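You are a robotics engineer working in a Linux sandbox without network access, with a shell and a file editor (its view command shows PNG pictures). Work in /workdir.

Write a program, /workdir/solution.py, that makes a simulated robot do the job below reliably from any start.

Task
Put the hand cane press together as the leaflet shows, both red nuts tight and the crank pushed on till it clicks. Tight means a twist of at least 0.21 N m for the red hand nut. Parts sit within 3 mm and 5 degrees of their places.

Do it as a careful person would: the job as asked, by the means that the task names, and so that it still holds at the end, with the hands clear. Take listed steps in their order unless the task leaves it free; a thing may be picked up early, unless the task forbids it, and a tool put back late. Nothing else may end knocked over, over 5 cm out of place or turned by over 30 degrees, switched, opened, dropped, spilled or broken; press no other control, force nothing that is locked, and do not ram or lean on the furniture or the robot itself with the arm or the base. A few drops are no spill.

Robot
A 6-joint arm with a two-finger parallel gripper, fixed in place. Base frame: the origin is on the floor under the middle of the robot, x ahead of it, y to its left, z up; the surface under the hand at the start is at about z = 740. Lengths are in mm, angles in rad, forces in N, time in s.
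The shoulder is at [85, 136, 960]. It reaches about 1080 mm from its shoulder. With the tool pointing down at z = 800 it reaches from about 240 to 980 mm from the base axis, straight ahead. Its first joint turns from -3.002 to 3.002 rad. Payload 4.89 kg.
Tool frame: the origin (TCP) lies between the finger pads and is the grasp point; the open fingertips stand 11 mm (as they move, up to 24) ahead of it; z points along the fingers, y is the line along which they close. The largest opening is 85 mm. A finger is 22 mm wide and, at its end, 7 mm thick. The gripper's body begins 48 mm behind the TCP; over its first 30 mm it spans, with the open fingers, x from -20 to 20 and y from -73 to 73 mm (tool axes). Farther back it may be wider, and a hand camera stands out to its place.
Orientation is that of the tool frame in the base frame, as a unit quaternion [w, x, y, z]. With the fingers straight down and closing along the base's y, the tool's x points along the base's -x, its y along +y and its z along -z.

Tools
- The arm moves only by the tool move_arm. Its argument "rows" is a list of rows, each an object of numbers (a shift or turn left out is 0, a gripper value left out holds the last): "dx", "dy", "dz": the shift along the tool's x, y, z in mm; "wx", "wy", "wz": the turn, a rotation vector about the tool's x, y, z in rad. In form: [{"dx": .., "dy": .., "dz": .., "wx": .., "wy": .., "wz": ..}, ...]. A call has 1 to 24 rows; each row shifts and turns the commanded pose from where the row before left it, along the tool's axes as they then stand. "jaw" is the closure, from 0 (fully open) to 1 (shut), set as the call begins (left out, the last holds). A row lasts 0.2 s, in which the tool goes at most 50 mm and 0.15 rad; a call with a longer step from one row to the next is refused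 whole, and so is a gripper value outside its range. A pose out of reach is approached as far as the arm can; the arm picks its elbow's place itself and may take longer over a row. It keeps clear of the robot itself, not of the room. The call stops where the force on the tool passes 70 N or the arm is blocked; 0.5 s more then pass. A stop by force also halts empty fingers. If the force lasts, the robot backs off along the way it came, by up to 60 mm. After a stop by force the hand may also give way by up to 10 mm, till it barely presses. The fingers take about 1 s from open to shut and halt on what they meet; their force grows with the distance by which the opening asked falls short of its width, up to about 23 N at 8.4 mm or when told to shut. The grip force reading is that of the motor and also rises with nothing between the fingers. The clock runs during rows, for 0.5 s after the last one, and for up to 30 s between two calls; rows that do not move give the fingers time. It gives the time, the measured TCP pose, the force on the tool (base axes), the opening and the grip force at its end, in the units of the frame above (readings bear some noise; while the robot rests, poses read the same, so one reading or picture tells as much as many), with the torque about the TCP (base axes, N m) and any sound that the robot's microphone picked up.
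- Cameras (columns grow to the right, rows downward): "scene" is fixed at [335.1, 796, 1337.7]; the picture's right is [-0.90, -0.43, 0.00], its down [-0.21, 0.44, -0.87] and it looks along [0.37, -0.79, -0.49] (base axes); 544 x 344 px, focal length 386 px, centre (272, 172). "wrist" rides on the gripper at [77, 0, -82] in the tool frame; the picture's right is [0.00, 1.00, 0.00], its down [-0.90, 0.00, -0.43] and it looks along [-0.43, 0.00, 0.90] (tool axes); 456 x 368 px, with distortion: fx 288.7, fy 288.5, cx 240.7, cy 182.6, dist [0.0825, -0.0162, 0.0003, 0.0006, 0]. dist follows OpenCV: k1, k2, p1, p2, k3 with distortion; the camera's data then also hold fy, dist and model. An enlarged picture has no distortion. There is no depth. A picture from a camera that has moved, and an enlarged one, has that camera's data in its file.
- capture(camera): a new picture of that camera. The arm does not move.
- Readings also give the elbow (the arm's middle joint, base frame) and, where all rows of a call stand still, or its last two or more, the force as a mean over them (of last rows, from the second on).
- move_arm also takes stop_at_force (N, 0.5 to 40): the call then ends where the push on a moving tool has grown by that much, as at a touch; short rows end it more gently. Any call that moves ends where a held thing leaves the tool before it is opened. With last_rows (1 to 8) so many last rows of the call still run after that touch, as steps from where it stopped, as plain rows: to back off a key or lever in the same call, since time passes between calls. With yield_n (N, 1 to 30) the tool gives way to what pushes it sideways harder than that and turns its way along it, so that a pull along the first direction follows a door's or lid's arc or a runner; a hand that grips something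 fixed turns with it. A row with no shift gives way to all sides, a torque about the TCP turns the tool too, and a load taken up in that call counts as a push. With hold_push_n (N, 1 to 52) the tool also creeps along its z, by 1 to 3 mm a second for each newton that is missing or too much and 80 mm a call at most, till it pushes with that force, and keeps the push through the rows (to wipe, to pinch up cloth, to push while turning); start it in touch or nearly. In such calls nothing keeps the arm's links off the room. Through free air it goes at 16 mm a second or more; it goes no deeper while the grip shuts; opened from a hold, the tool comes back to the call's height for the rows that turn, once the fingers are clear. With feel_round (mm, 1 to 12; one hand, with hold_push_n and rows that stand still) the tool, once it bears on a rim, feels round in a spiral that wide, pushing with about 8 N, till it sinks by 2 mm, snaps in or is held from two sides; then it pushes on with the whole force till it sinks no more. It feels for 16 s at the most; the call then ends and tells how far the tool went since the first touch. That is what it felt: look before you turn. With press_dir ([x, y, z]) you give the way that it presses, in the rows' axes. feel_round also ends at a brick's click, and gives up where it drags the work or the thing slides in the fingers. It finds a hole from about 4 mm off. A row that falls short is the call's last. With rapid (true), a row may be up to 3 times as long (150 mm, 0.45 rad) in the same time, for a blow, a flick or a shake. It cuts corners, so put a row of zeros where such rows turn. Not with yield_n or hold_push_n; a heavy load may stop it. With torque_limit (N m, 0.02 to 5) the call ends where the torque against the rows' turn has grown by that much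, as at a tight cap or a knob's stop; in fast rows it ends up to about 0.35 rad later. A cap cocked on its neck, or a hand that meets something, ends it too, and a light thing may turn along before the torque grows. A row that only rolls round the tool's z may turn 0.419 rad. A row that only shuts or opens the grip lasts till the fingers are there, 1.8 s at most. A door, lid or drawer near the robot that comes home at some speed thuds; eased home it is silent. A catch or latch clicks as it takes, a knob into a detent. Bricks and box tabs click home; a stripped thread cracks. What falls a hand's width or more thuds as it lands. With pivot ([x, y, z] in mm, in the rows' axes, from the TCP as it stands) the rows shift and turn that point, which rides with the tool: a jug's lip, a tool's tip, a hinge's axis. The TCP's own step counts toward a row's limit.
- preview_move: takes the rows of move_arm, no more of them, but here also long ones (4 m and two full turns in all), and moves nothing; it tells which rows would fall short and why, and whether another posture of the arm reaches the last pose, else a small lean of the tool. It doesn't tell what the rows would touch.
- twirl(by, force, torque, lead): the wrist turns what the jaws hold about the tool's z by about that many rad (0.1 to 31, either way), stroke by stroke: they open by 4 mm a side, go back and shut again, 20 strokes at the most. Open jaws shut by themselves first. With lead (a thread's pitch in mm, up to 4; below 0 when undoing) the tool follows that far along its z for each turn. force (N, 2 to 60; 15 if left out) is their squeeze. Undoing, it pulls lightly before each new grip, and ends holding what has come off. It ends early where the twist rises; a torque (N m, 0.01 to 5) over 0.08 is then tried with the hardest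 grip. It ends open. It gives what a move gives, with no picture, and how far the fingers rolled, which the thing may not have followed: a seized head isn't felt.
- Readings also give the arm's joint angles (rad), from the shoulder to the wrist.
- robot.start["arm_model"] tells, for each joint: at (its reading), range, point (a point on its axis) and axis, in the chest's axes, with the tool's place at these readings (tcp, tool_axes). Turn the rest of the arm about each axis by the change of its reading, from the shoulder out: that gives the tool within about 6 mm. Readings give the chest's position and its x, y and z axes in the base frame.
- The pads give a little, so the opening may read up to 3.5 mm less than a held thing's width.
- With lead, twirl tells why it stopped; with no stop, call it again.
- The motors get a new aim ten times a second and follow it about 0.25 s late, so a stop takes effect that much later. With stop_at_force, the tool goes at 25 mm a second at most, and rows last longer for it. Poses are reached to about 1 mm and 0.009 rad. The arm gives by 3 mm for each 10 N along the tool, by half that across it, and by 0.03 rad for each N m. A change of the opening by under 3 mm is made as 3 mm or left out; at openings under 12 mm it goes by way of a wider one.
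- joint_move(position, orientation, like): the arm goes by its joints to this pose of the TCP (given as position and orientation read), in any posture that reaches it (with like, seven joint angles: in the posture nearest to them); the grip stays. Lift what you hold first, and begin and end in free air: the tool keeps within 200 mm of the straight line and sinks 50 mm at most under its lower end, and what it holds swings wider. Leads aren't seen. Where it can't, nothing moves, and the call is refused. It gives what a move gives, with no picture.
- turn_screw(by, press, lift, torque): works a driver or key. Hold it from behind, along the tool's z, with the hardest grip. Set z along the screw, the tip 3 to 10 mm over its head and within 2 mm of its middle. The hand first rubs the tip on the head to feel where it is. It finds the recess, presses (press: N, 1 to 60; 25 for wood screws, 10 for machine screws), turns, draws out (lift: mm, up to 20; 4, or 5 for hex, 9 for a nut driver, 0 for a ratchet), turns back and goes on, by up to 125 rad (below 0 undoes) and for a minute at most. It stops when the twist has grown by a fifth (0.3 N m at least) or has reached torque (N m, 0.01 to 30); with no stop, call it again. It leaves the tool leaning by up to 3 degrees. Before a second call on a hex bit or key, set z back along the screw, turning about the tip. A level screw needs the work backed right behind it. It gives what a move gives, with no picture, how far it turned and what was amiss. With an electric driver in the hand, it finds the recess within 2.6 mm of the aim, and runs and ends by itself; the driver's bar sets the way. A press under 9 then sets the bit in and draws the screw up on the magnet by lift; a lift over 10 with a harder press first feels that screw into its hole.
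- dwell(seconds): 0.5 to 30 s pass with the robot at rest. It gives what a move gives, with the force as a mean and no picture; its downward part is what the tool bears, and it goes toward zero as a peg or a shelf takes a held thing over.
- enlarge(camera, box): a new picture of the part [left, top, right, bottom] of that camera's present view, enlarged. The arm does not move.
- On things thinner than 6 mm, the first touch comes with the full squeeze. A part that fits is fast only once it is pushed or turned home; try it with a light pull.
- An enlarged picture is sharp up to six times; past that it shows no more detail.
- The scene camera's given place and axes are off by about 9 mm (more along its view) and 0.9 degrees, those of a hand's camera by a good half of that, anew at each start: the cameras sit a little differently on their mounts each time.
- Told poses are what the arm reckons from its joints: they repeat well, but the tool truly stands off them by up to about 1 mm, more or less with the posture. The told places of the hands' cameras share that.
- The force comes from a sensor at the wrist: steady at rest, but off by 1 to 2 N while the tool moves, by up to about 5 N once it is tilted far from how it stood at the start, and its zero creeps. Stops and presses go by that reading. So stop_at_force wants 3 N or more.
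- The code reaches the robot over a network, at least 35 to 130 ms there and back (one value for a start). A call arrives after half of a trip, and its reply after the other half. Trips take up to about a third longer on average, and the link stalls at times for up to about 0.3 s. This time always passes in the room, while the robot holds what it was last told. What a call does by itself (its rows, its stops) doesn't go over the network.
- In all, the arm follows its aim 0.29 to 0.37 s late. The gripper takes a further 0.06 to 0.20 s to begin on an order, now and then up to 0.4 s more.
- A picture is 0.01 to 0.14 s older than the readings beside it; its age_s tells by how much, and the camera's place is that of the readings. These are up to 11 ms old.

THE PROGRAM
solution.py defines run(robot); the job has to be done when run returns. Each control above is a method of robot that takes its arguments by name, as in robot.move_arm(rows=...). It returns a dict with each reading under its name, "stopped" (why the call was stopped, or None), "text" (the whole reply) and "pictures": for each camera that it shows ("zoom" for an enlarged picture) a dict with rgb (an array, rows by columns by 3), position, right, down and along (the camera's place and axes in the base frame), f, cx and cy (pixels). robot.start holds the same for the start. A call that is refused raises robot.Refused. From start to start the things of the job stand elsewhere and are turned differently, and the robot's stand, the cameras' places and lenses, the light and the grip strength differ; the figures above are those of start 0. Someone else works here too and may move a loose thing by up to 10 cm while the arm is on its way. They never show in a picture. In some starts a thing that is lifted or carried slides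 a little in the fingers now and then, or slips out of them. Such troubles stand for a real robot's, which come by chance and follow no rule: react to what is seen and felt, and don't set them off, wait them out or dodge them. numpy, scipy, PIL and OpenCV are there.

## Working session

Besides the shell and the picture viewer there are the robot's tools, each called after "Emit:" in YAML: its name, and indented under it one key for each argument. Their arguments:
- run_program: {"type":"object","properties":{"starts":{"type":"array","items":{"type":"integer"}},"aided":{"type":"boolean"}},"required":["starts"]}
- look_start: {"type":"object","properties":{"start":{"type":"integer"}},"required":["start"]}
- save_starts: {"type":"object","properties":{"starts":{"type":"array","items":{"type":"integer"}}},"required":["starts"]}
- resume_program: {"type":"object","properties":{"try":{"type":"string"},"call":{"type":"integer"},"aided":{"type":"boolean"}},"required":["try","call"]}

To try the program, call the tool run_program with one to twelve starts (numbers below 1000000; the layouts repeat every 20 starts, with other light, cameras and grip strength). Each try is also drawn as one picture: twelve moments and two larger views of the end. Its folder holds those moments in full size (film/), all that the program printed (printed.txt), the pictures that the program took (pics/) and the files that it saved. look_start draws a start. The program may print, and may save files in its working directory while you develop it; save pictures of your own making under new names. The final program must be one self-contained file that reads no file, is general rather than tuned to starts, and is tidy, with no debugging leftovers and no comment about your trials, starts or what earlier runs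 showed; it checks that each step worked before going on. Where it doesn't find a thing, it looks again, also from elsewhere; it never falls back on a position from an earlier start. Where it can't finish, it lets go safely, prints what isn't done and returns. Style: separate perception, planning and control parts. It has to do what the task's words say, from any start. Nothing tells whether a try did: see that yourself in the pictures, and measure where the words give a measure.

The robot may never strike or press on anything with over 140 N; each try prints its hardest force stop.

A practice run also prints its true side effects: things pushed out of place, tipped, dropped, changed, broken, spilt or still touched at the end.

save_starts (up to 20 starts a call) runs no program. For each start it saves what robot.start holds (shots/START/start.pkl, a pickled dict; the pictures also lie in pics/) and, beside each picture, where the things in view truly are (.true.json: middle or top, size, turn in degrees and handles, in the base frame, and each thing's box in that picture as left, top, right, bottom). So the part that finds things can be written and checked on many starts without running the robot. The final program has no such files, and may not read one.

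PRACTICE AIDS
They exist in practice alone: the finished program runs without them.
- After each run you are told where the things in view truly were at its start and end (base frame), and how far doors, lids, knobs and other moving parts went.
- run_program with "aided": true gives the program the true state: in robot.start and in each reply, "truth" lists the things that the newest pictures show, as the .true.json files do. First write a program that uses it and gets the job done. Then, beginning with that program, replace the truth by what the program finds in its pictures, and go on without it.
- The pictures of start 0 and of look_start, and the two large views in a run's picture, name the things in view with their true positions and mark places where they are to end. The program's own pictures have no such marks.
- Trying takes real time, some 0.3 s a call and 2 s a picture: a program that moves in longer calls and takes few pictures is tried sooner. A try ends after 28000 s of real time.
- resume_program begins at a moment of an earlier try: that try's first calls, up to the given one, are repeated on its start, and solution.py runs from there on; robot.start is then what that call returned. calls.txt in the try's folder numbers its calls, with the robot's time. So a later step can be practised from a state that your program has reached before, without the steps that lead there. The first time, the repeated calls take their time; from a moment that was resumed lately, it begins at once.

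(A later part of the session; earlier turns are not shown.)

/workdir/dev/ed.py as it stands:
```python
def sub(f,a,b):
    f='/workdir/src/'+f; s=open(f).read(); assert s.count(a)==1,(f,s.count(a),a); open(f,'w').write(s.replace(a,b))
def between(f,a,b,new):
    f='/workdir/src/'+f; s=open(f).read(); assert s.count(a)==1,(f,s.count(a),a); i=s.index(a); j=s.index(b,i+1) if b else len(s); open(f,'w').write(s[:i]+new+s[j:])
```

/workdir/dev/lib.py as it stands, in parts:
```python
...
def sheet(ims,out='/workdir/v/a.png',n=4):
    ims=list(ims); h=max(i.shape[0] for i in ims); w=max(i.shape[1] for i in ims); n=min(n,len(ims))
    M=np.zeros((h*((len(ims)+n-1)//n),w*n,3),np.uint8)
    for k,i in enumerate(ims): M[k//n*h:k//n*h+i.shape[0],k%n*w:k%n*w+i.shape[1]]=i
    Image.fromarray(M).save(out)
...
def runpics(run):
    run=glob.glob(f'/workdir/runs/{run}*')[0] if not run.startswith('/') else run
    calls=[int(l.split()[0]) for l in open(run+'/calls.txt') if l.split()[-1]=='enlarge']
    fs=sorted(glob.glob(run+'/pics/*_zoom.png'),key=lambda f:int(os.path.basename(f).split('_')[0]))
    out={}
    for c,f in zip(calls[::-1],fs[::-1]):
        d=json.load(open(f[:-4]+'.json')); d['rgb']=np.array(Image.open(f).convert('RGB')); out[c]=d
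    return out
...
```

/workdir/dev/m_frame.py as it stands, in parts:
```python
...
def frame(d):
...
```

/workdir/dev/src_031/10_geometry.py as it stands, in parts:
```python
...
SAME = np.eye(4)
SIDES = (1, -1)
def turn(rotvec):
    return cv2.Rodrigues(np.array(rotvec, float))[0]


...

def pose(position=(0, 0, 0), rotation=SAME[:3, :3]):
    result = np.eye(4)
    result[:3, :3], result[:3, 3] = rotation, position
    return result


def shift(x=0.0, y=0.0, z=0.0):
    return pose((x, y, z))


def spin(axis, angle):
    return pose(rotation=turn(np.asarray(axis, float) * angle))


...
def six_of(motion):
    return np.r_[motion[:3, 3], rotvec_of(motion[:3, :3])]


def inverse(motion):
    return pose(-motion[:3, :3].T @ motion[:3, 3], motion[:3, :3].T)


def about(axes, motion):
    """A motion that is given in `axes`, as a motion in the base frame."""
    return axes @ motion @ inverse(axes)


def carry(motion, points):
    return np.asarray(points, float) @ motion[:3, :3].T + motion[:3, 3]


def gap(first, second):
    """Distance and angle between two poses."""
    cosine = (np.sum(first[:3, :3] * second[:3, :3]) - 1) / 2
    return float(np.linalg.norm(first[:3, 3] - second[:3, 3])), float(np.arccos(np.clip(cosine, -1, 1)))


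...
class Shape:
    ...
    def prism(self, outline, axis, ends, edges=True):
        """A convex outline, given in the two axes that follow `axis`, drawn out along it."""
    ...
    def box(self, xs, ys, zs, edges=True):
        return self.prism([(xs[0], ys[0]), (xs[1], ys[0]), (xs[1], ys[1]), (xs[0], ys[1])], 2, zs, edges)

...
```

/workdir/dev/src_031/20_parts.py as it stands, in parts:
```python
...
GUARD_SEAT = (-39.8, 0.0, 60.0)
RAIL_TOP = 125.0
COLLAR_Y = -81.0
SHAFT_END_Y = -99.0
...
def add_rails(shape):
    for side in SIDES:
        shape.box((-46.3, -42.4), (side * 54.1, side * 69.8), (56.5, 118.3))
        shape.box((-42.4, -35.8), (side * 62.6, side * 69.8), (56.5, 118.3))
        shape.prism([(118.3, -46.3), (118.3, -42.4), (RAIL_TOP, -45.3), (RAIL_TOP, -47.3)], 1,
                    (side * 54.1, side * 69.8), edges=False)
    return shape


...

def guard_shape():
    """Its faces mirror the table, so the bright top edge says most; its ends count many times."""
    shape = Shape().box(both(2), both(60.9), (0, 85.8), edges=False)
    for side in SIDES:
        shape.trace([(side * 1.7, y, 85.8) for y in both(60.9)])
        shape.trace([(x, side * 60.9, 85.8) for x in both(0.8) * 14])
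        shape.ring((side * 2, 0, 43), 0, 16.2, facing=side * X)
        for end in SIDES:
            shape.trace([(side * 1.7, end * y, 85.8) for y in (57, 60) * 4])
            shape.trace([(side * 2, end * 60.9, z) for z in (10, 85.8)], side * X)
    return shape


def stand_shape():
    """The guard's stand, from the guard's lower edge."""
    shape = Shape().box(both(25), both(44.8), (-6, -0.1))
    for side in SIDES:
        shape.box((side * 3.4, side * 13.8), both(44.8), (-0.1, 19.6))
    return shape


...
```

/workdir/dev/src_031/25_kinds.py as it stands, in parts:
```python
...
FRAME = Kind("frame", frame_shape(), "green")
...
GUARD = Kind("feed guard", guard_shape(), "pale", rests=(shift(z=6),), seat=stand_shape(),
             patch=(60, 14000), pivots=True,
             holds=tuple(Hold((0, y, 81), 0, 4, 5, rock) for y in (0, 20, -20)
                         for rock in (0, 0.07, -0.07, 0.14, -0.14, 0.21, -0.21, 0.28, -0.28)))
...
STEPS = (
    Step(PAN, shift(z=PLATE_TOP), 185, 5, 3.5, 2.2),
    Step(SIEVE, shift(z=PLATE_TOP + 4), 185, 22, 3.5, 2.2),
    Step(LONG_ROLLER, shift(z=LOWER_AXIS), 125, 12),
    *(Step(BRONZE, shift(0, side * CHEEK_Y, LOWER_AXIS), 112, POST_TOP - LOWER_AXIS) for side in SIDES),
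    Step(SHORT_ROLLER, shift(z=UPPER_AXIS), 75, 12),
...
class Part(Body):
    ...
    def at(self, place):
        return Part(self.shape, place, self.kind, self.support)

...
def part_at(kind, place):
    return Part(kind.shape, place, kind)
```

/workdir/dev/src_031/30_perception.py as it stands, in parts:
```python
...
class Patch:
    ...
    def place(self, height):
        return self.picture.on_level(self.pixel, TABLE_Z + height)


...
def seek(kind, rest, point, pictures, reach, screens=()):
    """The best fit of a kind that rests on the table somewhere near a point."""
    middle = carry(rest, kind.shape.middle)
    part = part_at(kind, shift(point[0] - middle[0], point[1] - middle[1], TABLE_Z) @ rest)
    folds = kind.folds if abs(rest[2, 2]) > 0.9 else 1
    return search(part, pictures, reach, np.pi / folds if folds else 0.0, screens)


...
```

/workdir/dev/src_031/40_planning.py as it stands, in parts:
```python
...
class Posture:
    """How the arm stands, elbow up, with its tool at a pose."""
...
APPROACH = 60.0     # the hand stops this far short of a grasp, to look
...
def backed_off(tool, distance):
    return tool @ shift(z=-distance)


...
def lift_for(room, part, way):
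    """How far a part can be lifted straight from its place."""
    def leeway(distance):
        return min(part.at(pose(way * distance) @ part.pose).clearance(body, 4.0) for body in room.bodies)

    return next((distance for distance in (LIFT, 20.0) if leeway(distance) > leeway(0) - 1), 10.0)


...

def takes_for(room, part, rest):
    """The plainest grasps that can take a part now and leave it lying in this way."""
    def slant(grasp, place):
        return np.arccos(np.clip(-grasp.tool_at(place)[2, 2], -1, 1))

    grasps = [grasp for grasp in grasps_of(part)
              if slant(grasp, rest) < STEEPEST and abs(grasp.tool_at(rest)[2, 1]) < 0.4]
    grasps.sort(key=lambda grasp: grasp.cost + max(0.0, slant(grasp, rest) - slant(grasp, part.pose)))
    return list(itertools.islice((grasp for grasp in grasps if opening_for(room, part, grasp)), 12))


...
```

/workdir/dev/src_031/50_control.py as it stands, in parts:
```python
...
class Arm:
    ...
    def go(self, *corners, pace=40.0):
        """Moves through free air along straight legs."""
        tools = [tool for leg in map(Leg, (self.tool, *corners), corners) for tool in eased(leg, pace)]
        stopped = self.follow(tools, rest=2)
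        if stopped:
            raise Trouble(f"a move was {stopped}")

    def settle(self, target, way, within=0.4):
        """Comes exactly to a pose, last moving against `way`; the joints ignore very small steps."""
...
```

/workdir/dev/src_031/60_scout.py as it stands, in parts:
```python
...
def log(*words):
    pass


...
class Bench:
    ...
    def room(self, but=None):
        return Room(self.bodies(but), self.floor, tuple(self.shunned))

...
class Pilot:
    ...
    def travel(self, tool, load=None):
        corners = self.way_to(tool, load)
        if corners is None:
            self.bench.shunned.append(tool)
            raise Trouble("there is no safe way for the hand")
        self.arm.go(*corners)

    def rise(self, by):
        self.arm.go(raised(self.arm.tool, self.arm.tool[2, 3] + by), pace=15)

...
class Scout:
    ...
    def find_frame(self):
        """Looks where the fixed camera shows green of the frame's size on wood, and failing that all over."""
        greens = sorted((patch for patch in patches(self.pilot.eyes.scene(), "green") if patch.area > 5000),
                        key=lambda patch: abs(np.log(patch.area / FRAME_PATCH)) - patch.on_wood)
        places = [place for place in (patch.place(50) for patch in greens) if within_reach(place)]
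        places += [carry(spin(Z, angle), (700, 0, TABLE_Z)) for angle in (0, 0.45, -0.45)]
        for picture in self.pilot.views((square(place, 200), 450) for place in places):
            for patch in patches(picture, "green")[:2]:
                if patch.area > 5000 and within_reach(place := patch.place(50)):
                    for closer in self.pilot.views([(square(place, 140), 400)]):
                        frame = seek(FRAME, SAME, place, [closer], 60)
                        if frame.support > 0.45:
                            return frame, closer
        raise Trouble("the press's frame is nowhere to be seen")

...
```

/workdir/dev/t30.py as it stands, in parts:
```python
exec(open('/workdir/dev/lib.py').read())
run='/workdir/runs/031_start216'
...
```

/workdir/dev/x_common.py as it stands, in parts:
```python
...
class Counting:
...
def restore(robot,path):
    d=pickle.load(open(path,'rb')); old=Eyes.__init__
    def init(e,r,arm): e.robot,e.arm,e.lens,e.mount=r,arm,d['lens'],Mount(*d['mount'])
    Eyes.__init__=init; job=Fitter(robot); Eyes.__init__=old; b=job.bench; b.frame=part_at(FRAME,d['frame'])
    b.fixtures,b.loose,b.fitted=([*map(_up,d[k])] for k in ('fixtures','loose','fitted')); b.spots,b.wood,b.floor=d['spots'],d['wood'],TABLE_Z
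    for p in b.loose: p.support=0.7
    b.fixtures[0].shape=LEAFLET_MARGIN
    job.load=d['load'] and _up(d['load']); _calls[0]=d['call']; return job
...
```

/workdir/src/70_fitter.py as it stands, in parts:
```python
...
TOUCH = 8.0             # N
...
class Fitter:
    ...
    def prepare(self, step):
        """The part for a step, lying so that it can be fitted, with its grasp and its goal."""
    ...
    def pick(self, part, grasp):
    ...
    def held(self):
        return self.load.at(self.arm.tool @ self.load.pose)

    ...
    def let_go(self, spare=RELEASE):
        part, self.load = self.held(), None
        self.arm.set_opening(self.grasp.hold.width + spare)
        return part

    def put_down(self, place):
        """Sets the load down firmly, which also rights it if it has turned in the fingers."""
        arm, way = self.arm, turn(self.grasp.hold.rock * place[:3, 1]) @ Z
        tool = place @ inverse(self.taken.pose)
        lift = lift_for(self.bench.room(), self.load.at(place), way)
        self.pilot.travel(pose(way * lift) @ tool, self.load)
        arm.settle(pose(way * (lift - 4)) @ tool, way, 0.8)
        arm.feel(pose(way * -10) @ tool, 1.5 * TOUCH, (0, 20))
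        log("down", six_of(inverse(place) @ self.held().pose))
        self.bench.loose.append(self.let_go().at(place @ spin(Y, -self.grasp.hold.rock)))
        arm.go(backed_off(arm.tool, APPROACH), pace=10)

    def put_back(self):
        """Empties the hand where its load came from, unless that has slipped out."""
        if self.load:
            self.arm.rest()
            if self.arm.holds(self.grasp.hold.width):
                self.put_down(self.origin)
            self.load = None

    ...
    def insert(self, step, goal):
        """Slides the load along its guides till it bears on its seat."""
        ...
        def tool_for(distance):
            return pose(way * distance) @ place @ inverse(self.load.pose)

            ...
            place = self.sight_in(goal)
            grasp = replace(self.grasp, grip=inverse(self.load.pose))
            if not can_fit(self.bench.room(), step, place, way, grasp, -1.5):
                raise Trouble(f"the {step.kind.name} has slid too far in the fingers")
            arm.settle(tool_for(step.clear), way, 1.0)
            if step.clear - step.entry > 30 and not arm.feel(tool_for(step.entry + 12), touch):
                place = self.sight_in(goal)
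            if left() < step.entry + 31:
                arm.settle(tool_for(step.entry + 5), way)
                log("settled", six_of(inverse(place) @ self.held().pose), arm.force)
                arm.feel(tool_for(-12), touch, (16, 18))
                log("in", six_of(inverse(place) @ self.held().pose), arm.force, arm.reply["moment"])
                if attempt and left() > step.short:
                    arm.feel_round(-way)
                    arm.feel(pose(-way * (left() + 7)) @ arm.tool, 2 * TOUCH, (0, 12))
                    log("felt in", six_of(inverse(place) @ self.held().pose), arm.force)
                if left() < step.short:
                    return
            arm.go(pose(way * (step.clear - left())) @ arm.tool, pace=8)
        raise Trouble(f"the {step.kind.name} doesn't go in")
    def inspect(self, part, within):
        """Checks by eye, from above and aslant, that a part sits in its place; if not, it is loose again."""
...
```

View /workdir/v/a.png

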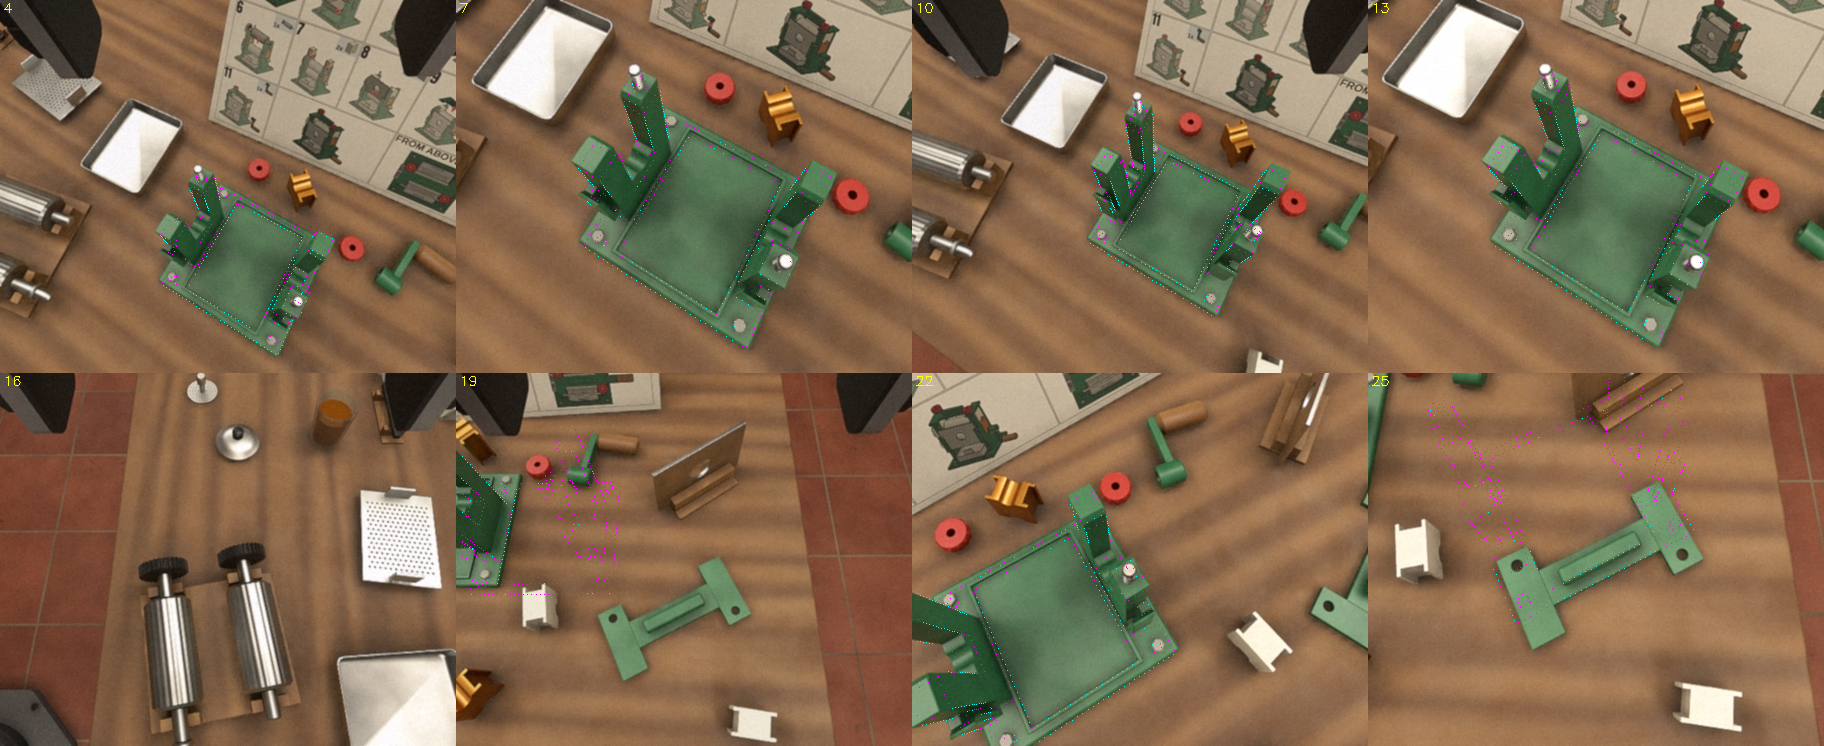

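```bash
cd /workdir && cat > /tmp/e5.py <<'EOF'
exec(open('/workdir/dev/ed.py').read())
sub('60_scout.py','''                        frame = seek(FRAME, SAME, place, [closer], 60)
                        if frame.support > 0.45:
                            return frame, closer
''','''                        frame = seek(FRAME, SAME, place, [closer], 90)
                        log("frame?", frame.support)
                        if frame.support > 0.27:
                            return frame, closer
''')
EOF
python3 /tmp/e5.py; cat > dev/t31.py <<'EOF'
exec(open('/workdir/dev/lib.py').read())
run='/workdir/runs/031_start218'
P=runpics(run)
cs=[c for c in sorted(P) if 370<c<560]
for c in cs: print(c,np.array(P[c]['position']),round(P[c]['f']),end=' | ')
def im(c):
    i=np.ascontiguousarray(P[c]['rgb'][::-1,::-1]); i=cv2.resize(i,None,fx=0.6,fy=0.6,interpolation=cv2.INTER_AREA); cv2.putText(i,str(c),(3,12),0,0.45,(255,255,0),1); return i
sheet(map(im,cs[:42]),n=7)
EOF
python3 dev/t31.py
```

```text
372 [ 709.4    4.9 1097.4] 1308 | 375 [ 621.1  145.7 1162.6] 560 | 378 [592.1 146.2 987.6] 476 | 384 [592.9 142.7 963.6] 356 | 388 [ 751.3 -122.3 1121.2] 317 | 391 [ 750.  -118.1 1059.8] 314 | 409 [ 624.2  139.6 1162.3] 560 | 412 [593.4 144.5 987.3] 474 | 418 [593.1 143.3 963.1] 356 | 422 [ 750.3 -120.8 1117. ] 318 | 425 [ 748.3 -116.8 1062.3] 316 | 443 [ 589.2  131.1 1161.6] 493 | 446 [593.3 143.6 987.9] 475 | 452 [594.2 143.1 962.2] 356 | 456 [ 749.4 -122.3 1121.7] 319 | 459 [ 750.1 -117.  1061.6] 316 | 474 [ 625.3  138.6 1162.5] 560 | 477 [594.8 142.6 987.1] 474 | 483 [595.1 142.3 963.7] 357 | 487 [ 748.8 -122.4 1121.8] 319 | 490 [ 749.2 -117.7 1061.7] 316 | 507 [ 624.9  140.  1162.6] 558 | 510 [ 623.9  151.5 1182.8] 474 | 514 [ 624.4   -9.8 1182.8] 476 | 518 [ 664.6  141.1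 1183. ] 430 | 521 [ 489.8 -193.8 1134.4] 590 | 524 [ 600.5 -383.7 1133. ] 524 | 527 [ 819.3 -383.9 1133.7] 520 | 531 [ 927.2 -194.1 1133.4] 590 | 534 [ 817.9   -5.5 1133.6] 520 | 537 [ 601.1   -5.2 1134.3] 522 | 540 [ 577.5   95.6 1115.4] 515 | 544 [ 736.2   95.7 1210.9] 554 | 547 [ 733.  -137.9 1219.3] 543 | 550 [ 741.3 -370.  1225.5] 541 | 553 [ 664.5 -545.2 1198.8] 517 | 556 [ 676.9 -663.4 1093.2] 535 | 559 [ 493.5 -595.2 1233.8] 538 | 
```

View /workdir/v/a.png

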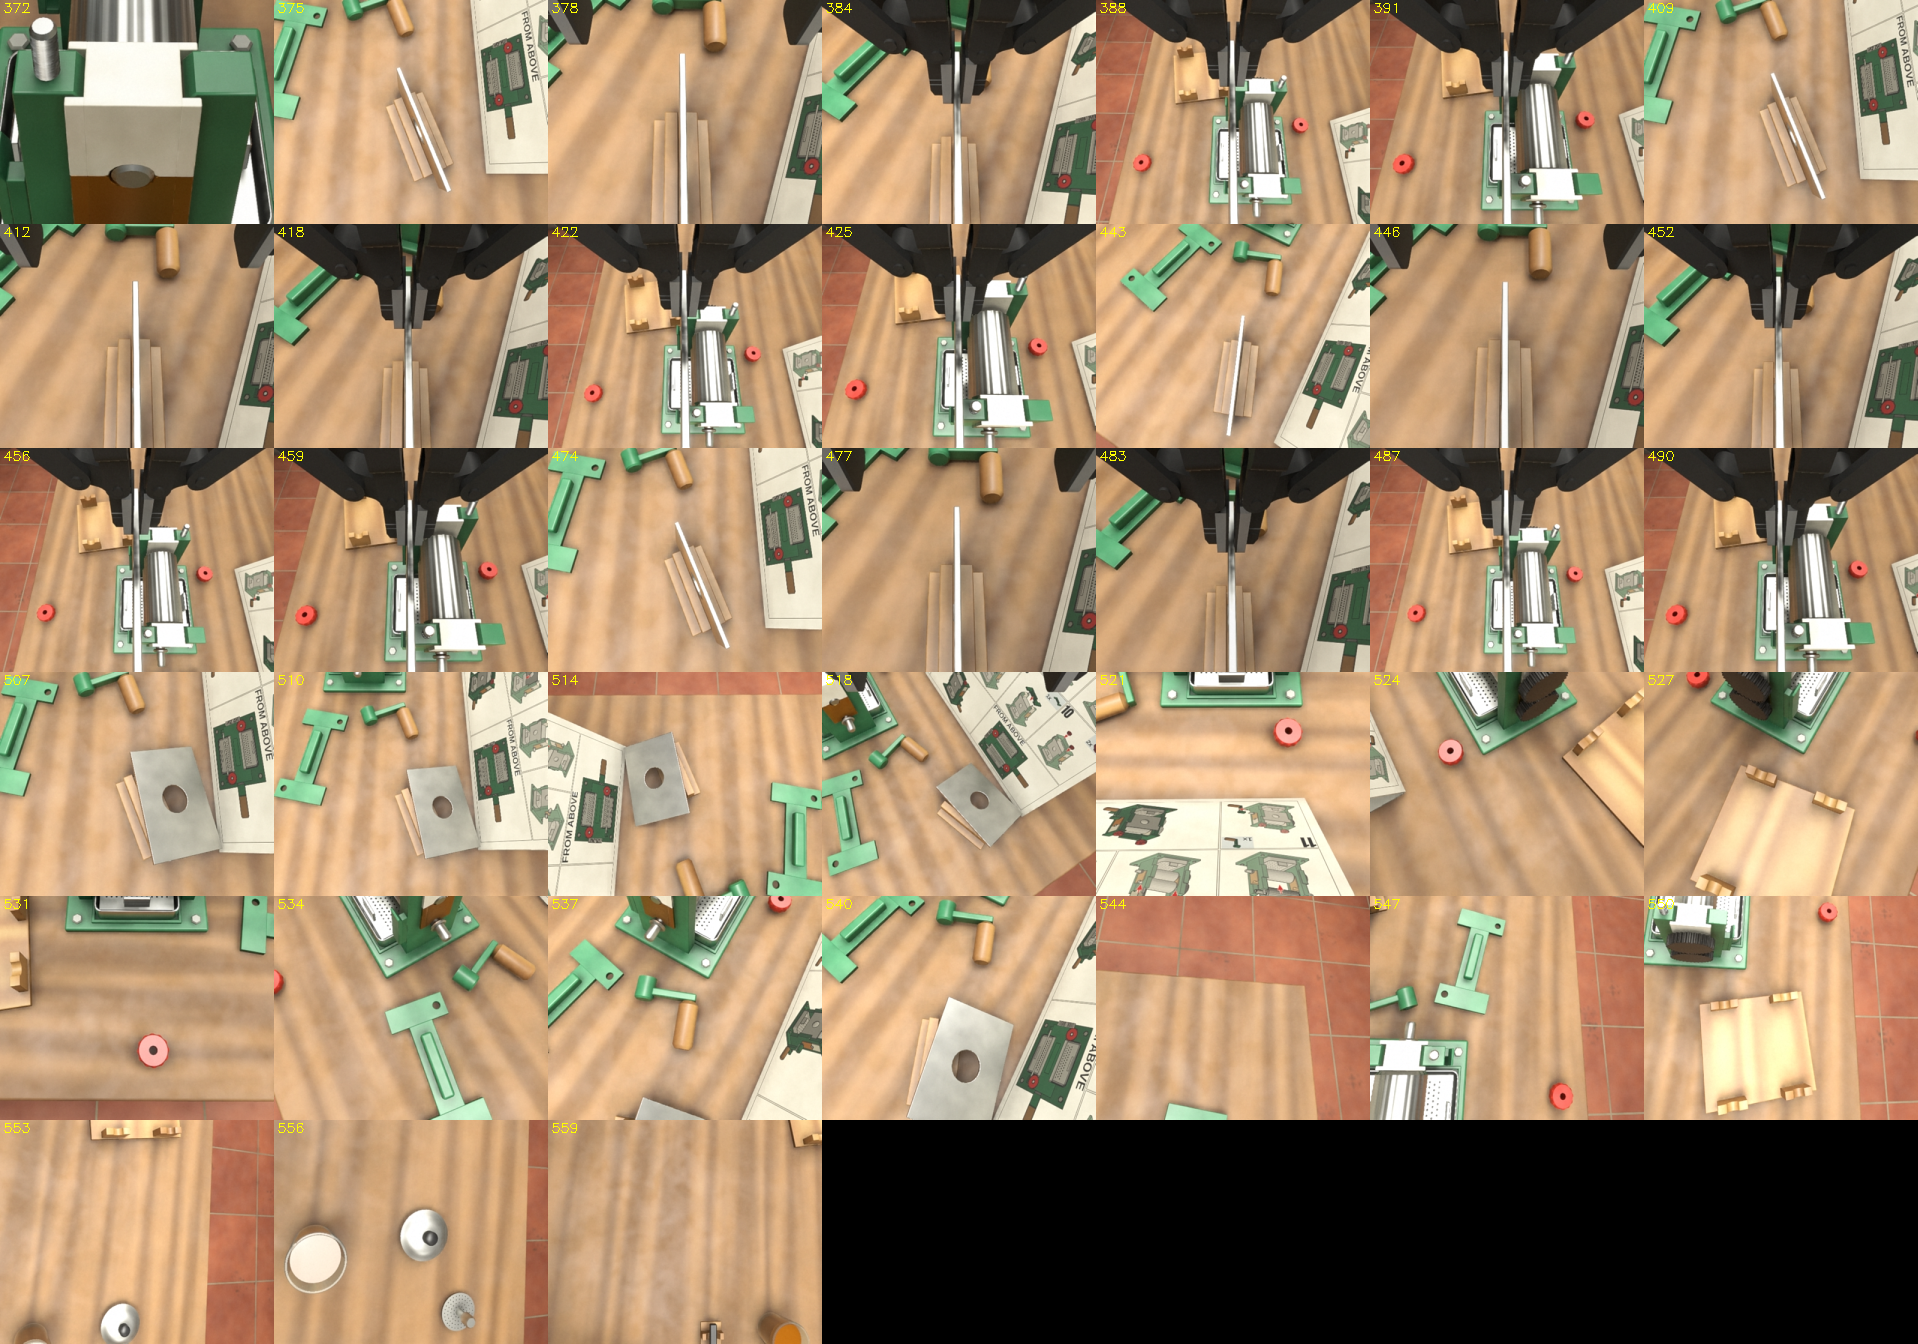

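```bash
cd /workdir && cat > /tmp/e6.py <<'EOF'
exec(open('/workdir/dev/ed.py').read())
sub('20_parts.py','''RAIL_TOP = 125.0
''','''GUARD_END = 60.9
WALL_Y = 62.6           # the rails' side walls, between which the guard's ends run
WALL_TOP = 118.3
RAIL_TOP = 125.0
''')
sub('20_parts.py','''(side * 54.1, side * 69.8), (56.5, 118.3))
        shape.box((-42.4, -35.8), (side * 62.6, side * 69.8), (56.5, 118.3))
        shape.prism([(118.3, -46.3), (118.3, -42.4), ''','''(side * 54.1, side * 69.8), (56.5, WALL_TOP))
        shape.box((-42.4, -35.8), (side * WALL_Y, side * 69.8), (56.5, WALL_TOP))
        shape.prism([(WALL_TOP, -46.3), (WALL_TOP, -42.4), ''')
p='/workdir/src/20_parts.py'; t=open(p).read(); i=t.index('def guard_shape'); t=t[:i]+t[i:].replace('60.9','GUARD_END'); open(p,'w').write(t)
sub('40_planning.py','''def takes_for(''','''def corner_first(place, grip):
    """Tool poses that lead the guard in aslant, set its lower corner against that wall, and then right it."""
    play, mouth = WALL_Y - GUARD_END, WALL_TOP - GUARD_SEAT[2]
    stages = (-3, 12, 0.11), (-3, -8, 0.11), (play, -8, 0.11), (play, -8, 0), (play, -14, 0), (0, -24, 0)
    ways = [[about(place @ shift(y=side * GUARD_END), shift(0, side * aside, mouth + up) @ spin(X, -side * tilt))
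             @ place @ grip for aside, up, tilt in stages] for side in SIDES]
    return max(ways, key=lambda tools: min(Posture(tool).slack for tool in tools))


def takes_for(''')
sub('70_fitter.py','''                arm.settle(tool_for(step.entry + 5), way)
                log("settled", six_of(inverse(place) @ self.held().pose), arm.force)
                arm.feel(tool_for(-12), touch, (16, 18))
''','''                first, *stages = (corner_first(place, inverse(self.load.pose)) if step.kind is GUARD
                                  else [tool_for(step.entry + 5)])
                arm.settle(first, way)
                log("settled", six_of(inverse(place) @ self.held().pose), arm.force)
                if not any(arm.feel(tool, TOUCH, (0, 30)) for tool in stages):
                    arm.feel(tool_for(-12), touch, (16, 18))
''')
EOF
python3 /tmp/e6.py; cat > dev/x_g.py <<'EOF'


_feel=Arm.feel
def run(robot):
    job=restore(Counting(robot),'/workdir/runs/030_start205/state_8.pkl'); step=STEPS[8]; arm=job.arm
    def feel(a,*k,**kw):
        r=_feel(a,*k,**kw)
        if job.load:
            g=job.bench.frame.pose@step.goal; h=job.held()
            log('   feel',r,carry(inverse(g),h.pose[:3,3]),np.degrees(np.arcsin(h.pose[:3,2]@g[:3,1])),a.force,np.array(a.reply['moment'])*100)
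        return r
    Arm.feel=feel
    home=None
    for e in (2.0,-2.0,3.2,-3.2,0):
        log('#### error',e)
        part,grasp,goal=job.prepare(step); job.pick(part,grasp)
        home=job.origin if home is None else home
        try:
            job.insert(step,pose(e*job.bench.frame.pose[:3,1])@goal)
            if e==0: break
            arm.go(shift(z=130)@arm.tool,pace=8)
        except Trouble as t: log('TROUBLE',t)
        job.put_down(home)
    if job.load: job.let_go(); job.pilot.rise(100); job.inspect(part_at(GUARD,goal),3)
EOF
dev/build.sh dev/x_common.py dev/x_g.py
```

```text
(no output)
```

Emit:
resume_program:
  try: "030_start205"
  call: 349
  aided: true

```text
start 205: the program crashed; ended at 1038 s after 286 calls; force stops 0; side effects: none; picture: runs/032_start205/film.png
truly, at the start (base frame, mm): juice pan middle [820.0, 276.0, 753.0], turned 84.0 degrees; juice sieve middle [935.0, 439.0, 758.0], turned 145.0 degrees; long-shaft roller middle [599.0, 284.0, 780.0], turned 174.0 degrees; short-shaft roller middle [684.0, 288.0, 780.0], turned 174.0 degrees; bronze bearing middle [846.0, 138.0, 765.0], turned 143.0 degrees; nylon bearing middle [648.0, -184.0, 760.0], turned -8.0 degrees; bronze bearing middle [604.0, -363.0, 765.0], turned -84.0 degrees; nylon bearing middle [638.0, 62.0, 760.0], turned 124.0 degrees; top bridge middle [763.0, -322.0, 752.0], turned 85.0 degrees; feed guard middle [911.0, -372.0, 789.0], turned -117.0 degrees; red hand nut middle [920.0, -20.0, 750.0], turned -147.0 degrees; red hand nut middle [930.0, -102.0, 750.0], turned -79.0 degrees; hand crank middle [894.0, -186.0, 752.0], turned -156.0 degrees; roller cradle middle [641.0, 286.0, 760.0], turned -96.0 degrees
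truly, at the end (base frame, mm): juice pan middle [791.0, -5.0, 763.0], turned 90.0 degrees; juice sieve middle [790.0, -5.0, 772.0], turned -90.0 degrees; long-shaft roller middle [790.0, -11.0, 817.0], turned 180.0 degrees; short-shaft roller middle [790.0, 2.0, 867.0], turned 180.0 degrees; bronze bearing middle [790.0, -67.0, 843.0], turned 90.0 degrees; nylon bearing middle [790.0, 57.0, 888.0], turned 90.0 degrees; nylon bearing middle [790.0, -67.0, 888.0], turned 90.0 degrees; top bridge middle [763.0, -322.0, 752.0], turned 85.0 degrees; feed guard middle [858.0, -341.0, 745.0], turned -111.0 degrees; red hand nut middle [920.0, -20.0, 750.0], turned -147.0 degrees; red hand nut middle [930.0, -102.0, 750.0], turned -79.0 degrees; hand crank middle [894.0, -186.0, 752.0], turned -156.0 degrees; guard stand middle [911.0, -372.0, 753.0], turned -116.0 degrees; cane press leaflet middle [1109.0, -72.0, 873.0], turned -86.0 degrees
Traceback (most recent call last):
  File "solution.py", line 2123, in run
    part,grasp,goal=job.prepare(step); job.pick(part,grasp)
                    ~~~~~~~~~~~^^^^^^
  File "solution.py", line 1780, in prepare
    raise Trouble(f"the {step.kind.name} is nowhere to be seen")
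<run_path>.Trouble: the feed guard is nowhere to be seen
```

```bash
cd /workdir && grep -vE "hunt|fits|lead|press|grasp|settled" runs/032_start205/log.txt | cut -c1-140
```

```text
349 #### error 2.00
357 seen 0.98 [0.2 -0.1 0.0 | -0.0 0.0 -0.1]
361 gripped 4.10 [0.4 -0.1 0.4 | 0.1 -0.1 0.2] [-0.1 -0.2 0.2] 33.90
362 lifted [0.2 0.5 -1.6] (-0.07 0.03 -0.01)
363 load 0.83 [0.0 0.1 -0.1 | 0.0 -0.0 0.4]
367 load 0.93 [-0.0 -0.1 0.2 | 0.0 -0.1 0.4]
368    feel False [-0.0 2.0 77.2] -0.05 [0.1 -0.5 -1.3] [6.0 2.0 2.0]
369 load 0.77 [0.0 -0.1 0.1 | 0.0 -0.0 0.5]
375    feel False [0.1 4.7 56.3] -6.23 [-0.2 -0.4 -1.1] [4.0 -3.0 2.0]
376    feel False [-0.4 -0.7 57.3] -6.23 [-0.2 -0.1 -1.3] [0.0 -1.0 0.0]
377    feel False [-0.3 0.2 50.3] -0.32 [-0.3 -0.1 -1.3] [1.0 -8.0 2.0]
378    feel False [0.1 1.2 43.7] 0.00 [-0.3 -0.3 -1.3] [3.0 -3.0 1.0]
379    feel False [-0.4 1.1 33.9] 0.33 [-0.1 -2.1 -1.3] [0.0 -6.0 3.0]
380    feel True [-0.8 1.2 4.4] 0.09 [0.4 -0.4 -2.1] [-17.0 4.0 1.0]
380 in [-0.7 -1.0 4.6 | -0.1 0.2 -0.1] [0.4 -0.4 -2.1] (-0.17 0.04 0.01)
386    feel True [160.9 -366.0 -33.8] 1.72 [-0.2 -0.3 0.6] [5.0 -4.0 2.0]
386 down [1.0 -0.1 19.9 | 0.3 -0.2 -0.8]
388 #### error -2.00
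392 gone feed guard 0.23
```

```bash
cd /workdir && cat > /tmp/e7.py <<'EOF'
exec(open('/workdir/dev/ed.py').read())
sub('20_parts.py','''RAIL_TOP = 125.0
''','''RAIL_TOP = 125.0
SLOT_DEPTH = 19.6       # of the guard's stand
''')
sub('20_parts.py','(-0.1, 19.6))','(-0.1, SLOT_DEPTH))')
sub('70_fitter.py','''                    arm.feel(tool_for(-12), touch, (16, 18))
''','''                    arm.feel(tool_for(-12), TOUCH if stages else touch, (16, 18))
''')
between('70_fitter.py','''    def put_down(self, place):''','''    def put_back(self):''','''    def put_down(self, place):
        """Sets the load down firmly, which also rights it in the fingers; if it stops high, feels for its slot."""
        arm, rock = self.arm, self.grasp.hold.rock
        way = turn(rock * place[:3, 1]) @ Z
        lift = lift_for(self.bench.room(), self.load.at(place), way)
        tools = [place @ shift(aside - rock * SLOT_DEPTH) @ inverse(self.taken.pose) for aside in (0, 2, -2, 4, -4, 0)]
        self.pilot.travel(pose(way * lift) @ tools[0], self.load)
        for tool in tools:
            arm.settle(pose(way * (lift - 4)) @ tool, way, 0.8)
            arm.feel(pose(way * -10) @ tool, 1.5 * TOUCH, (0, 20 + SLOT_DEPTH))
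            log("down", six_of(inverse(tool) @ arm.tool))
            if gap(arm.tool, tool)[0] < 0.67 * SLOT_DEPTH:
                break
        self.bench.loose.append(self.let_go().at(place @ spin(Y, -rock)))
        arm.go(backed_off(arm.tool, APPROACH), pace=10)

''')
EOF
python3 /tmp/e7.py; grep -n -A20 "def put_down" src/70_fitter.py | tail -6; sed -i 's/job.put_down(home)/job.put_back()/' dev/x_g.py; dev/build.sh dev/x_common.py dev/x_g.py
```

```text
180-
181-    def put_back(self):
182-        """Empties the hand where its load came from, unless that has slipped out."""
183-        if self.load:
184-            self.arm.rest()
185-            if self.arm.holds(self.grasp.hold.width):
```

Emit:
resume_program:
  try: "030_start205"
  call: 349
  aided: true

```text
start 205: the program crashed; ended at 1173 s after 272 calls; force stops 0; side effects: none; picture: runs/033_start205/film.png
truly, at the start (base frame, mm): juice pan middle [820.0, 276.0, 753.0], turned 84.0 degrees; juice sieve middle [935.0, 439.0, 758.0], turned 145.0 degrees; long-shaft roller middle [599.0, 284.0, 780.0], turned 174.0 degrees; short-shaft roller middle [684.0, 288.0, 780.0], turned 174.0 degrees; bronze bearing middle [846.0, 138.0, 765.0], turned 143.0 degrees; nylon bearing middle [648.0, -184.0, 760.0], turned -8.0 degrees; bronze bearing middle [604.0, -363.0, 765.0], turned -84.0 degrees; nylon bearing middle [638.0, 62.0, 760.0], turned 124.0 degrees; top bridge middle [763.0, -322.0, 752.0], turned 85.0 degrees; feed guard middle [911.0, -372.0, 789.0], turned -117.0 degrees; red hand nut middle [920.0, -20.0, 750.0], turned -147.0 degrees; red hand nut middle [930.0, -102.0, 750.0], turned -79.0 degrees; hand crank middle [894.0, -186.0, 752.0], turned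 -156.0 degrees; roller cradle middle [641.0, 286.0, 760.0], turned -96.0 degrees
truly, at the end (base frame, mm): juice pan middle [791.0, -5.0, 763.0], turned 90.0 degrees; juice sieve middle [790.0, -5.0, 772.0], turned -90.0 degrees; long-shaft roller middle [790.0, -11.0, 817.0], turned 180.0 degrees; short-shaft roller middle [790.0, 2.0, 867.0], turned 180.0 degrees; bronze bearing middle [790.0, -67.0, 843.0], turned 90.0 degrees; nylon bearing middle [790.0, 57.0, 888.0], turned 90.0 degrees; nylon bearing middle [790.0, -67.0, 888.0], turned 90.0 degrees; top bridge middle [763.0, -322.0, 752.0], turned 85.0 degrees; feed guard middle [850.0, -326.0, 745.0], turned -120.0 degrees; red hand nut middle [920.0, -20.0, 750.0], turned -147.0 degrees; red hand nut middle [930.0, -102.0, 750.0], turned -79.0 degrees; hand crank middle [894.0, -186.0, 752.0], turned -156.0 degrees; guard stand middle [895.0, -364.0, 753.0], turned -119.0 degrees
Traceback (most recent call last):
  File "solution.py", line 2128, in run
    part,grasp,goal=job.prepare(step); job.pick(part,grasp)
                                       ~~~~~~~~^^^^^^^^^^^^
  File "solution.py", line 1823, in pick
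    self.close_on(part, grasp, opening)
    ~~~~~~~~~~~~~^^^^^^^^^^^^^^^^^^^^^^
  File "solution.py", line 1847, in close_on
    raise Trouble(f"the fingers didn't shut on the {part.kind.name}")
<run_path>.Trouble: the fingers didn't shut on the feed guard
```

```bash
cd /workdir && grep -vE "hunt|fits|lead|press|settled|lifted" runs/033_start205/log.txt | sed 's/Hold(centre=//; s/closing.*rock/rock/' | cut -c1-110
```

```text
349 #### error 2.00
352 grasp (0, 0, 81), rock=-0.07, roll=0.0) 0.28 37.34
357 seen 0.98 [-0.1 -0.1 0.0 | -0.0 0.0 -0.1]
361 gripped 4.10 [0.1 0.0 0.4 | -0.2 -0.3 -0.1] [-0.4 0.0 0.0] 32.90
363 load 0.89 [0.0 0.3 -0.3 | 0.1 -0.0 0.1]
367 load 0.92 [-0.1 0.2 -0.1 | 0.1 -0.1 0.0]
368    feel False [-0.4 1.7 77.4] 0.07 [-0.1 -0.1 -1.3] [1.0 -2.0 3.0]
369 load 0.84 [-0.1 0.2 -0.0 | 0.1 -0.0 0.2]
375    feel False [-0.6 3.5 57.0] -6.05 [0.0 -0.4 -0.9] [3.0 -1.0 1.0]
376    feel False [0.1 0.3 57.1] -6.54 [-0.2 0.6 -1.0] [-11.0 -2.0 0.0]
377    feel False [0.8 0.9 50.0] 0.02 [0.1 -0.1 -1.6] [0.0 -1.0 2.0]
378    feel False [0.4 -0.0 44.4] 0.02 [-0.4 -0.3 -1.4] [3.0 -5.0 1.0]
379    feel False [-0.8 1.0 34.3] 0.27 [0.3 -1.7 -0.7] [-11.0 -3.0 -2.0]
380    feel True [0.2 1.0 -0.1] 0.02 [-0.1 -0.6 1.4] [-14.0 -7.0 0.0]
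380 in [0.3 -0.9 -0.2 | -0.0 0.1 -0.0] [-0.1 -0.6 1.4] (-0.14 -0.07 0.00)
388    feel False [164.1 -367.4 -53.5] 2.04 [-1.0 1.7 14.7] [-16.0 15.0 3.0]
388 down [0.3 0.7 0.0 | -0.4 0.0 -0.2]
390 #### error -2.00
394 grasp (0, 0, 81), rock=-0.07, roll=0.0) 0.28 37.34
398 seen 0.98 [-3.5 -0.2 -0.1 | -0.0 0.0 -0.1]
402 gripped 4.10 [-0.1 -0.2 -0.1 | 0.3 0.1 0.1] [0.3 0.3 -0.2] 33.80
404 load 0.79 [-0.1 -0.0 -0.4 | -0.0 -0.1 0.3]
408 load 0.92 [-0.2 -0.1 -0.1 | 0.0 -0.1 0.3]
411    feel False [0.4 -2.5 77.3] 0.23 [-0.1 -0.1 -1.2] [1.0 -2.0 1.0]
412 load 0.82 [-0.2 -0.2 -0.1 | -0.0 -0.1 0.4]
418    feel False [-0.1 -6.4 57.5] 6.58 [0.8 0.3 -1.2] [0.0 -6.0 -2.0]
419    feel False [-0.5 -0.2 56.8] 6.67 [0.1 0.2 -1.4] [-4.0 -5.0 1.0]
420    feel False [-0.1 -1.4 49.7] 0.18 [0.3 0.7 -2.0] [-11.0 5.0 1.0]
421    feel False [0.3 0.7 44.0] -0.31 [0.4 -0.1 -0.9] [2.0 0.0 0.0]
422    feel False [-0.6 -1.3 34.5] -0.14 [1.0 0.0 -0.9] [-5.0 2.0 -2.0]
423    feel True [-0.0 -2.1 -0.4] 0.18 [0.9 0.7 1.1] [-13.0 3.0 4.0]
423 in [0.0 -0.1 -0.4 | -0.2 -0.1 -0.2] [0.9 0.7 1.1] (-0.13 0.03 0.04)
430    feel True [157.3 -364.2 -33.9] 2.14 [0.4 0.4 0.6] [-3.0 -1.0 2.0]
430 down [0.1 -0.1 -19.8 | -0.2 -0.1 -0.0]
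432    feel True [158.8 -365.1 -33.9] 2.04 [0.1 0.5 0.9] [-2.0 -4.0 0.0]
432 down [-0.1 -0.2 -19.6 | -0.1 -0.1 -0.0]
434    feel True [155.9 -362.5 -33.7] 1.98 [0.1 0.4 0.4] [-9.0 -4.0 3.0]
434 down [0.7 -0.1 -20.1 | -0.2 0.0 0.0]
437    feel True [161.6 -365.5 -33.8] 1.98 [-0.4 -0.5 0.8] [-3.0 -2.0 2.0]
437 down [0.6 0.3 -19.5 | -0.2 0.0 0.0]
441    feel True [153.5 -362.3 -34.0] 2.02 [0.9 0.6 0.6] [-6.0 6.0 1.0]
441 down [-0.2 -0.7 -19.9 | -0.3 0.1 0.0]
444    feel False [159.4 -364.8 -53.9] 2.22 [-1.5 0.8 14.3] [26.0 5.0 0.0]
444 down [0.4 0.1 0.4 | -0.5 -0.0 -0.0]
446 #### error 3.20
450 grasp (0, 0, 81), rock=-0.07, roll=0.0) 0.28 37.34
454 seen 0.98 [-3.4 -0.3 0.0 | -0.0 0.0 -0.2]
458 gripped 4.10 [-0.2 -0.4 0.3 | -0.1 -0.2 0.2] [-0.3 -0.1 -0.1] 34.10
460 load 0.82 [0.1 -0.0 -0.4 | -0.0 -0.1 0.4]
464 load 0.91 [-0.1 -0.2 -0.2 | -0.0 -0.2 0.5]
466    feel False [-0.1 4.0 76.9] -0.36 [0.2 -0.2 -2.0] [2.0 4.0 2.0]
467 load 0.82 [-0.0 -0.2 -0.3 | -0.0 -0.1 0.5]
473    feel False [0.7 7.3 56.6] -6.32 [0.6 0.2 -1.0] [-5.0 9.0 2.0]
474    feel False [-0.6 0.5 57.3] -6.07 [0.3 -0.1 -1.5] [1.0 4.0 1.0]
475    feel False [0.8 1.0 50.3] -0.40 [0.6 -1.0 -1.7] [-1.0 6.0 0.0]
476    feel False [-0.5 0.8 43.9] 0.42 [0.6 -2.8 -0.2] [-24.0 5.0 -1.0]
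477    feel False [-0.1 1.0 34.2] 0.58 [0.0 -5.8 0.3] [-34.0 0.0 1.0]
478    feel True [-0.4 1.0 25.3] 0.50 [0.7 -4.4 -2.7] [-27.0 1.0 -1.0]
478 in [-0.3 -2.2 25.3 | -0.5 -0.0 -0.2] [0.7 -4.4 -2.7] (-0.27 0.01 -0.01)
479 TROUBLE the feed guard doesn't go in
485    feel True [151.9 -360.4 -32.5] 1.55 [0.2 -0.2 -0.2] [5.0 5.0 1.0]
485 down [-0.3 0.7 -20.9 | 0.1 0.5 -0.1]
487    feel True [154.0 -361.6 -32.5] 1.99 [0.1 -0.2 0.8] [8.0 8.0 1.0]
487 down [0.0 0.1 -20.8 | -0.4 0.3 0.1]
489    feel True [149.7 -359.9 -32.9] 1.78 [0.3 -0.1 -0.1] [3.0 3.0 -1.0]
489 down [-0.4 0.5 -20.7 | 0.1 0.2 0.1]
491    feel True [154.3 -362.9 -33.5] 1.77 [-0.1 -0.4 -0.3] [2.0 5.0 1.0]
491 down [-0.9 -0.1 -19.7 | 0.1 0.2 0.0]
494    feel True [148.0 -358.5 -33.9] 1.55 [0.3 0.0 0.4] [0.0 4.0 -1.0]
494 down [-0.4 0.3 -19.8 | 0.1 0.5 -0.1]
497    feel False [154.0 -362.1 -53.9] 2.12 [-1.3 0.7 14.6] [28.0 12.0 1.0]
497 down [-0.0 1.0 0.6 | -0.3 0.1 0.4]
499 #### error -3.20
503 grasp (0, 0, 81), rock=-0.07, roll=0.0) 0.28 37.34
507 seen 0.98 [-3.3 -0.4 0.1 | -0.0 0.0 -0.1]
511 gripped 4.10 [0.4 -0.3 0.2 | 0.1 -0.3 0.1] [0.3 0.7 0.0] 33.60
513 load 0.86 [0.1 -0.0 -0.3 | -0.0 -0.1 0.3]
517 load 0.84 [-0.0 -0.1 -0.1 | 0.0 -0.1 0.3]
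519    feel False [0.1 -3.4 77.4] 0.16 [0.1 0.2 -1.2] [-3.0 1.0 2.0]
520 load 0.81 [-0.0 -0.2 -0.0 | -0.0 -0.1 0.4]
526    feel False [1.5 -0.8 56.6] -6.38 [0.3 -0.1 -2.0] [9.0 4.0 1.0]
527    feel False [0.3 -1.5 57.4] -7.20 [0.8 5.4 1.1] [63.0 -2.0 3.0]
528    feel False [0.2 -5.2 50.0] -0.06 [0.7 6.6 1.0] [62.0 -6.0 4.0]
529    feel False [0.1 -5.5 44.6] 0.27 [0.4 6.8 0.0] [45.0 4.0 1.0]
530    feel False [0.5 -5.1 32.6] 0.43 [0.3 4.5 -0.1] [28.0 11.0 -1.0]
531    feel True [-0.1 -3.9 5.0] 0.76 [0.3 4.1 -6.0] [3.0 -3.0 -2.0]
531 in [-0.2 -0.7 5.1 | -0.7 0.0 -0.1] [0.3 4.1 -6.0] (0.03 -0.03 -0.02)
538    feel True [146.1 -358.4 -30.5] 2.18 [0.6 0.8 0.9] [-6.0 7.0 0.0]
538 down [0.1 0.3 -23.1 | -0.0 -0.2 -0.2]
540    feel True [146.8 -359.4 -31.9] 2.15 [0.4 -0.5 -1.1] [2.0 10.0 1.0]
540 down [-0.4 -0.4 -21.6 | 0.1 -0.2 0.1]
542    feel True [143.9 -358.8 -32.2] 2.41 [0.5 -0.4 -0.8] [-2.0 12.0 0.0]
542 down [-0.8 0.4 -21.6 | -0.0 -0.4 0.2]
544    feel True [149.4 -360.3 -32.9] 2.16 [0.6 -0.3 0.4] [3.0 8.0 2.0]
544 down [-0.3 -0.5 -20.5 | -0.3 -0.0 -0.2]
546    feel True [142.1 -356.4 -33.4] 2.43 [0.8 -0.2 -0.2] [0.0 13.0 1.0]
546 down [0.7 0.1 -20.5 | 0.2 -0.6 0.3]
549    feel True [146.4 -359.7 -34.3] 2.95 [0.3 -0.4 0.5] [20.0 0.0 3.0]
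549 down [0.2 0.2 -19.2 | -0.5 -0.8 -0.1]
551 #### error 0
555 gone feed guard 0.17
612 grasp (0, 0, 81), rock=0, roll=0.0) 0.00 26
615 seen 0.46 [2.6 -4.7 0.0 | -0.0 0.0 0.8]
619 gripped 0.00 [-0.2 0.2 -0.5 | -0.1 0.2 0.1] [0.7 -0.8 -0.1] 29.60
```

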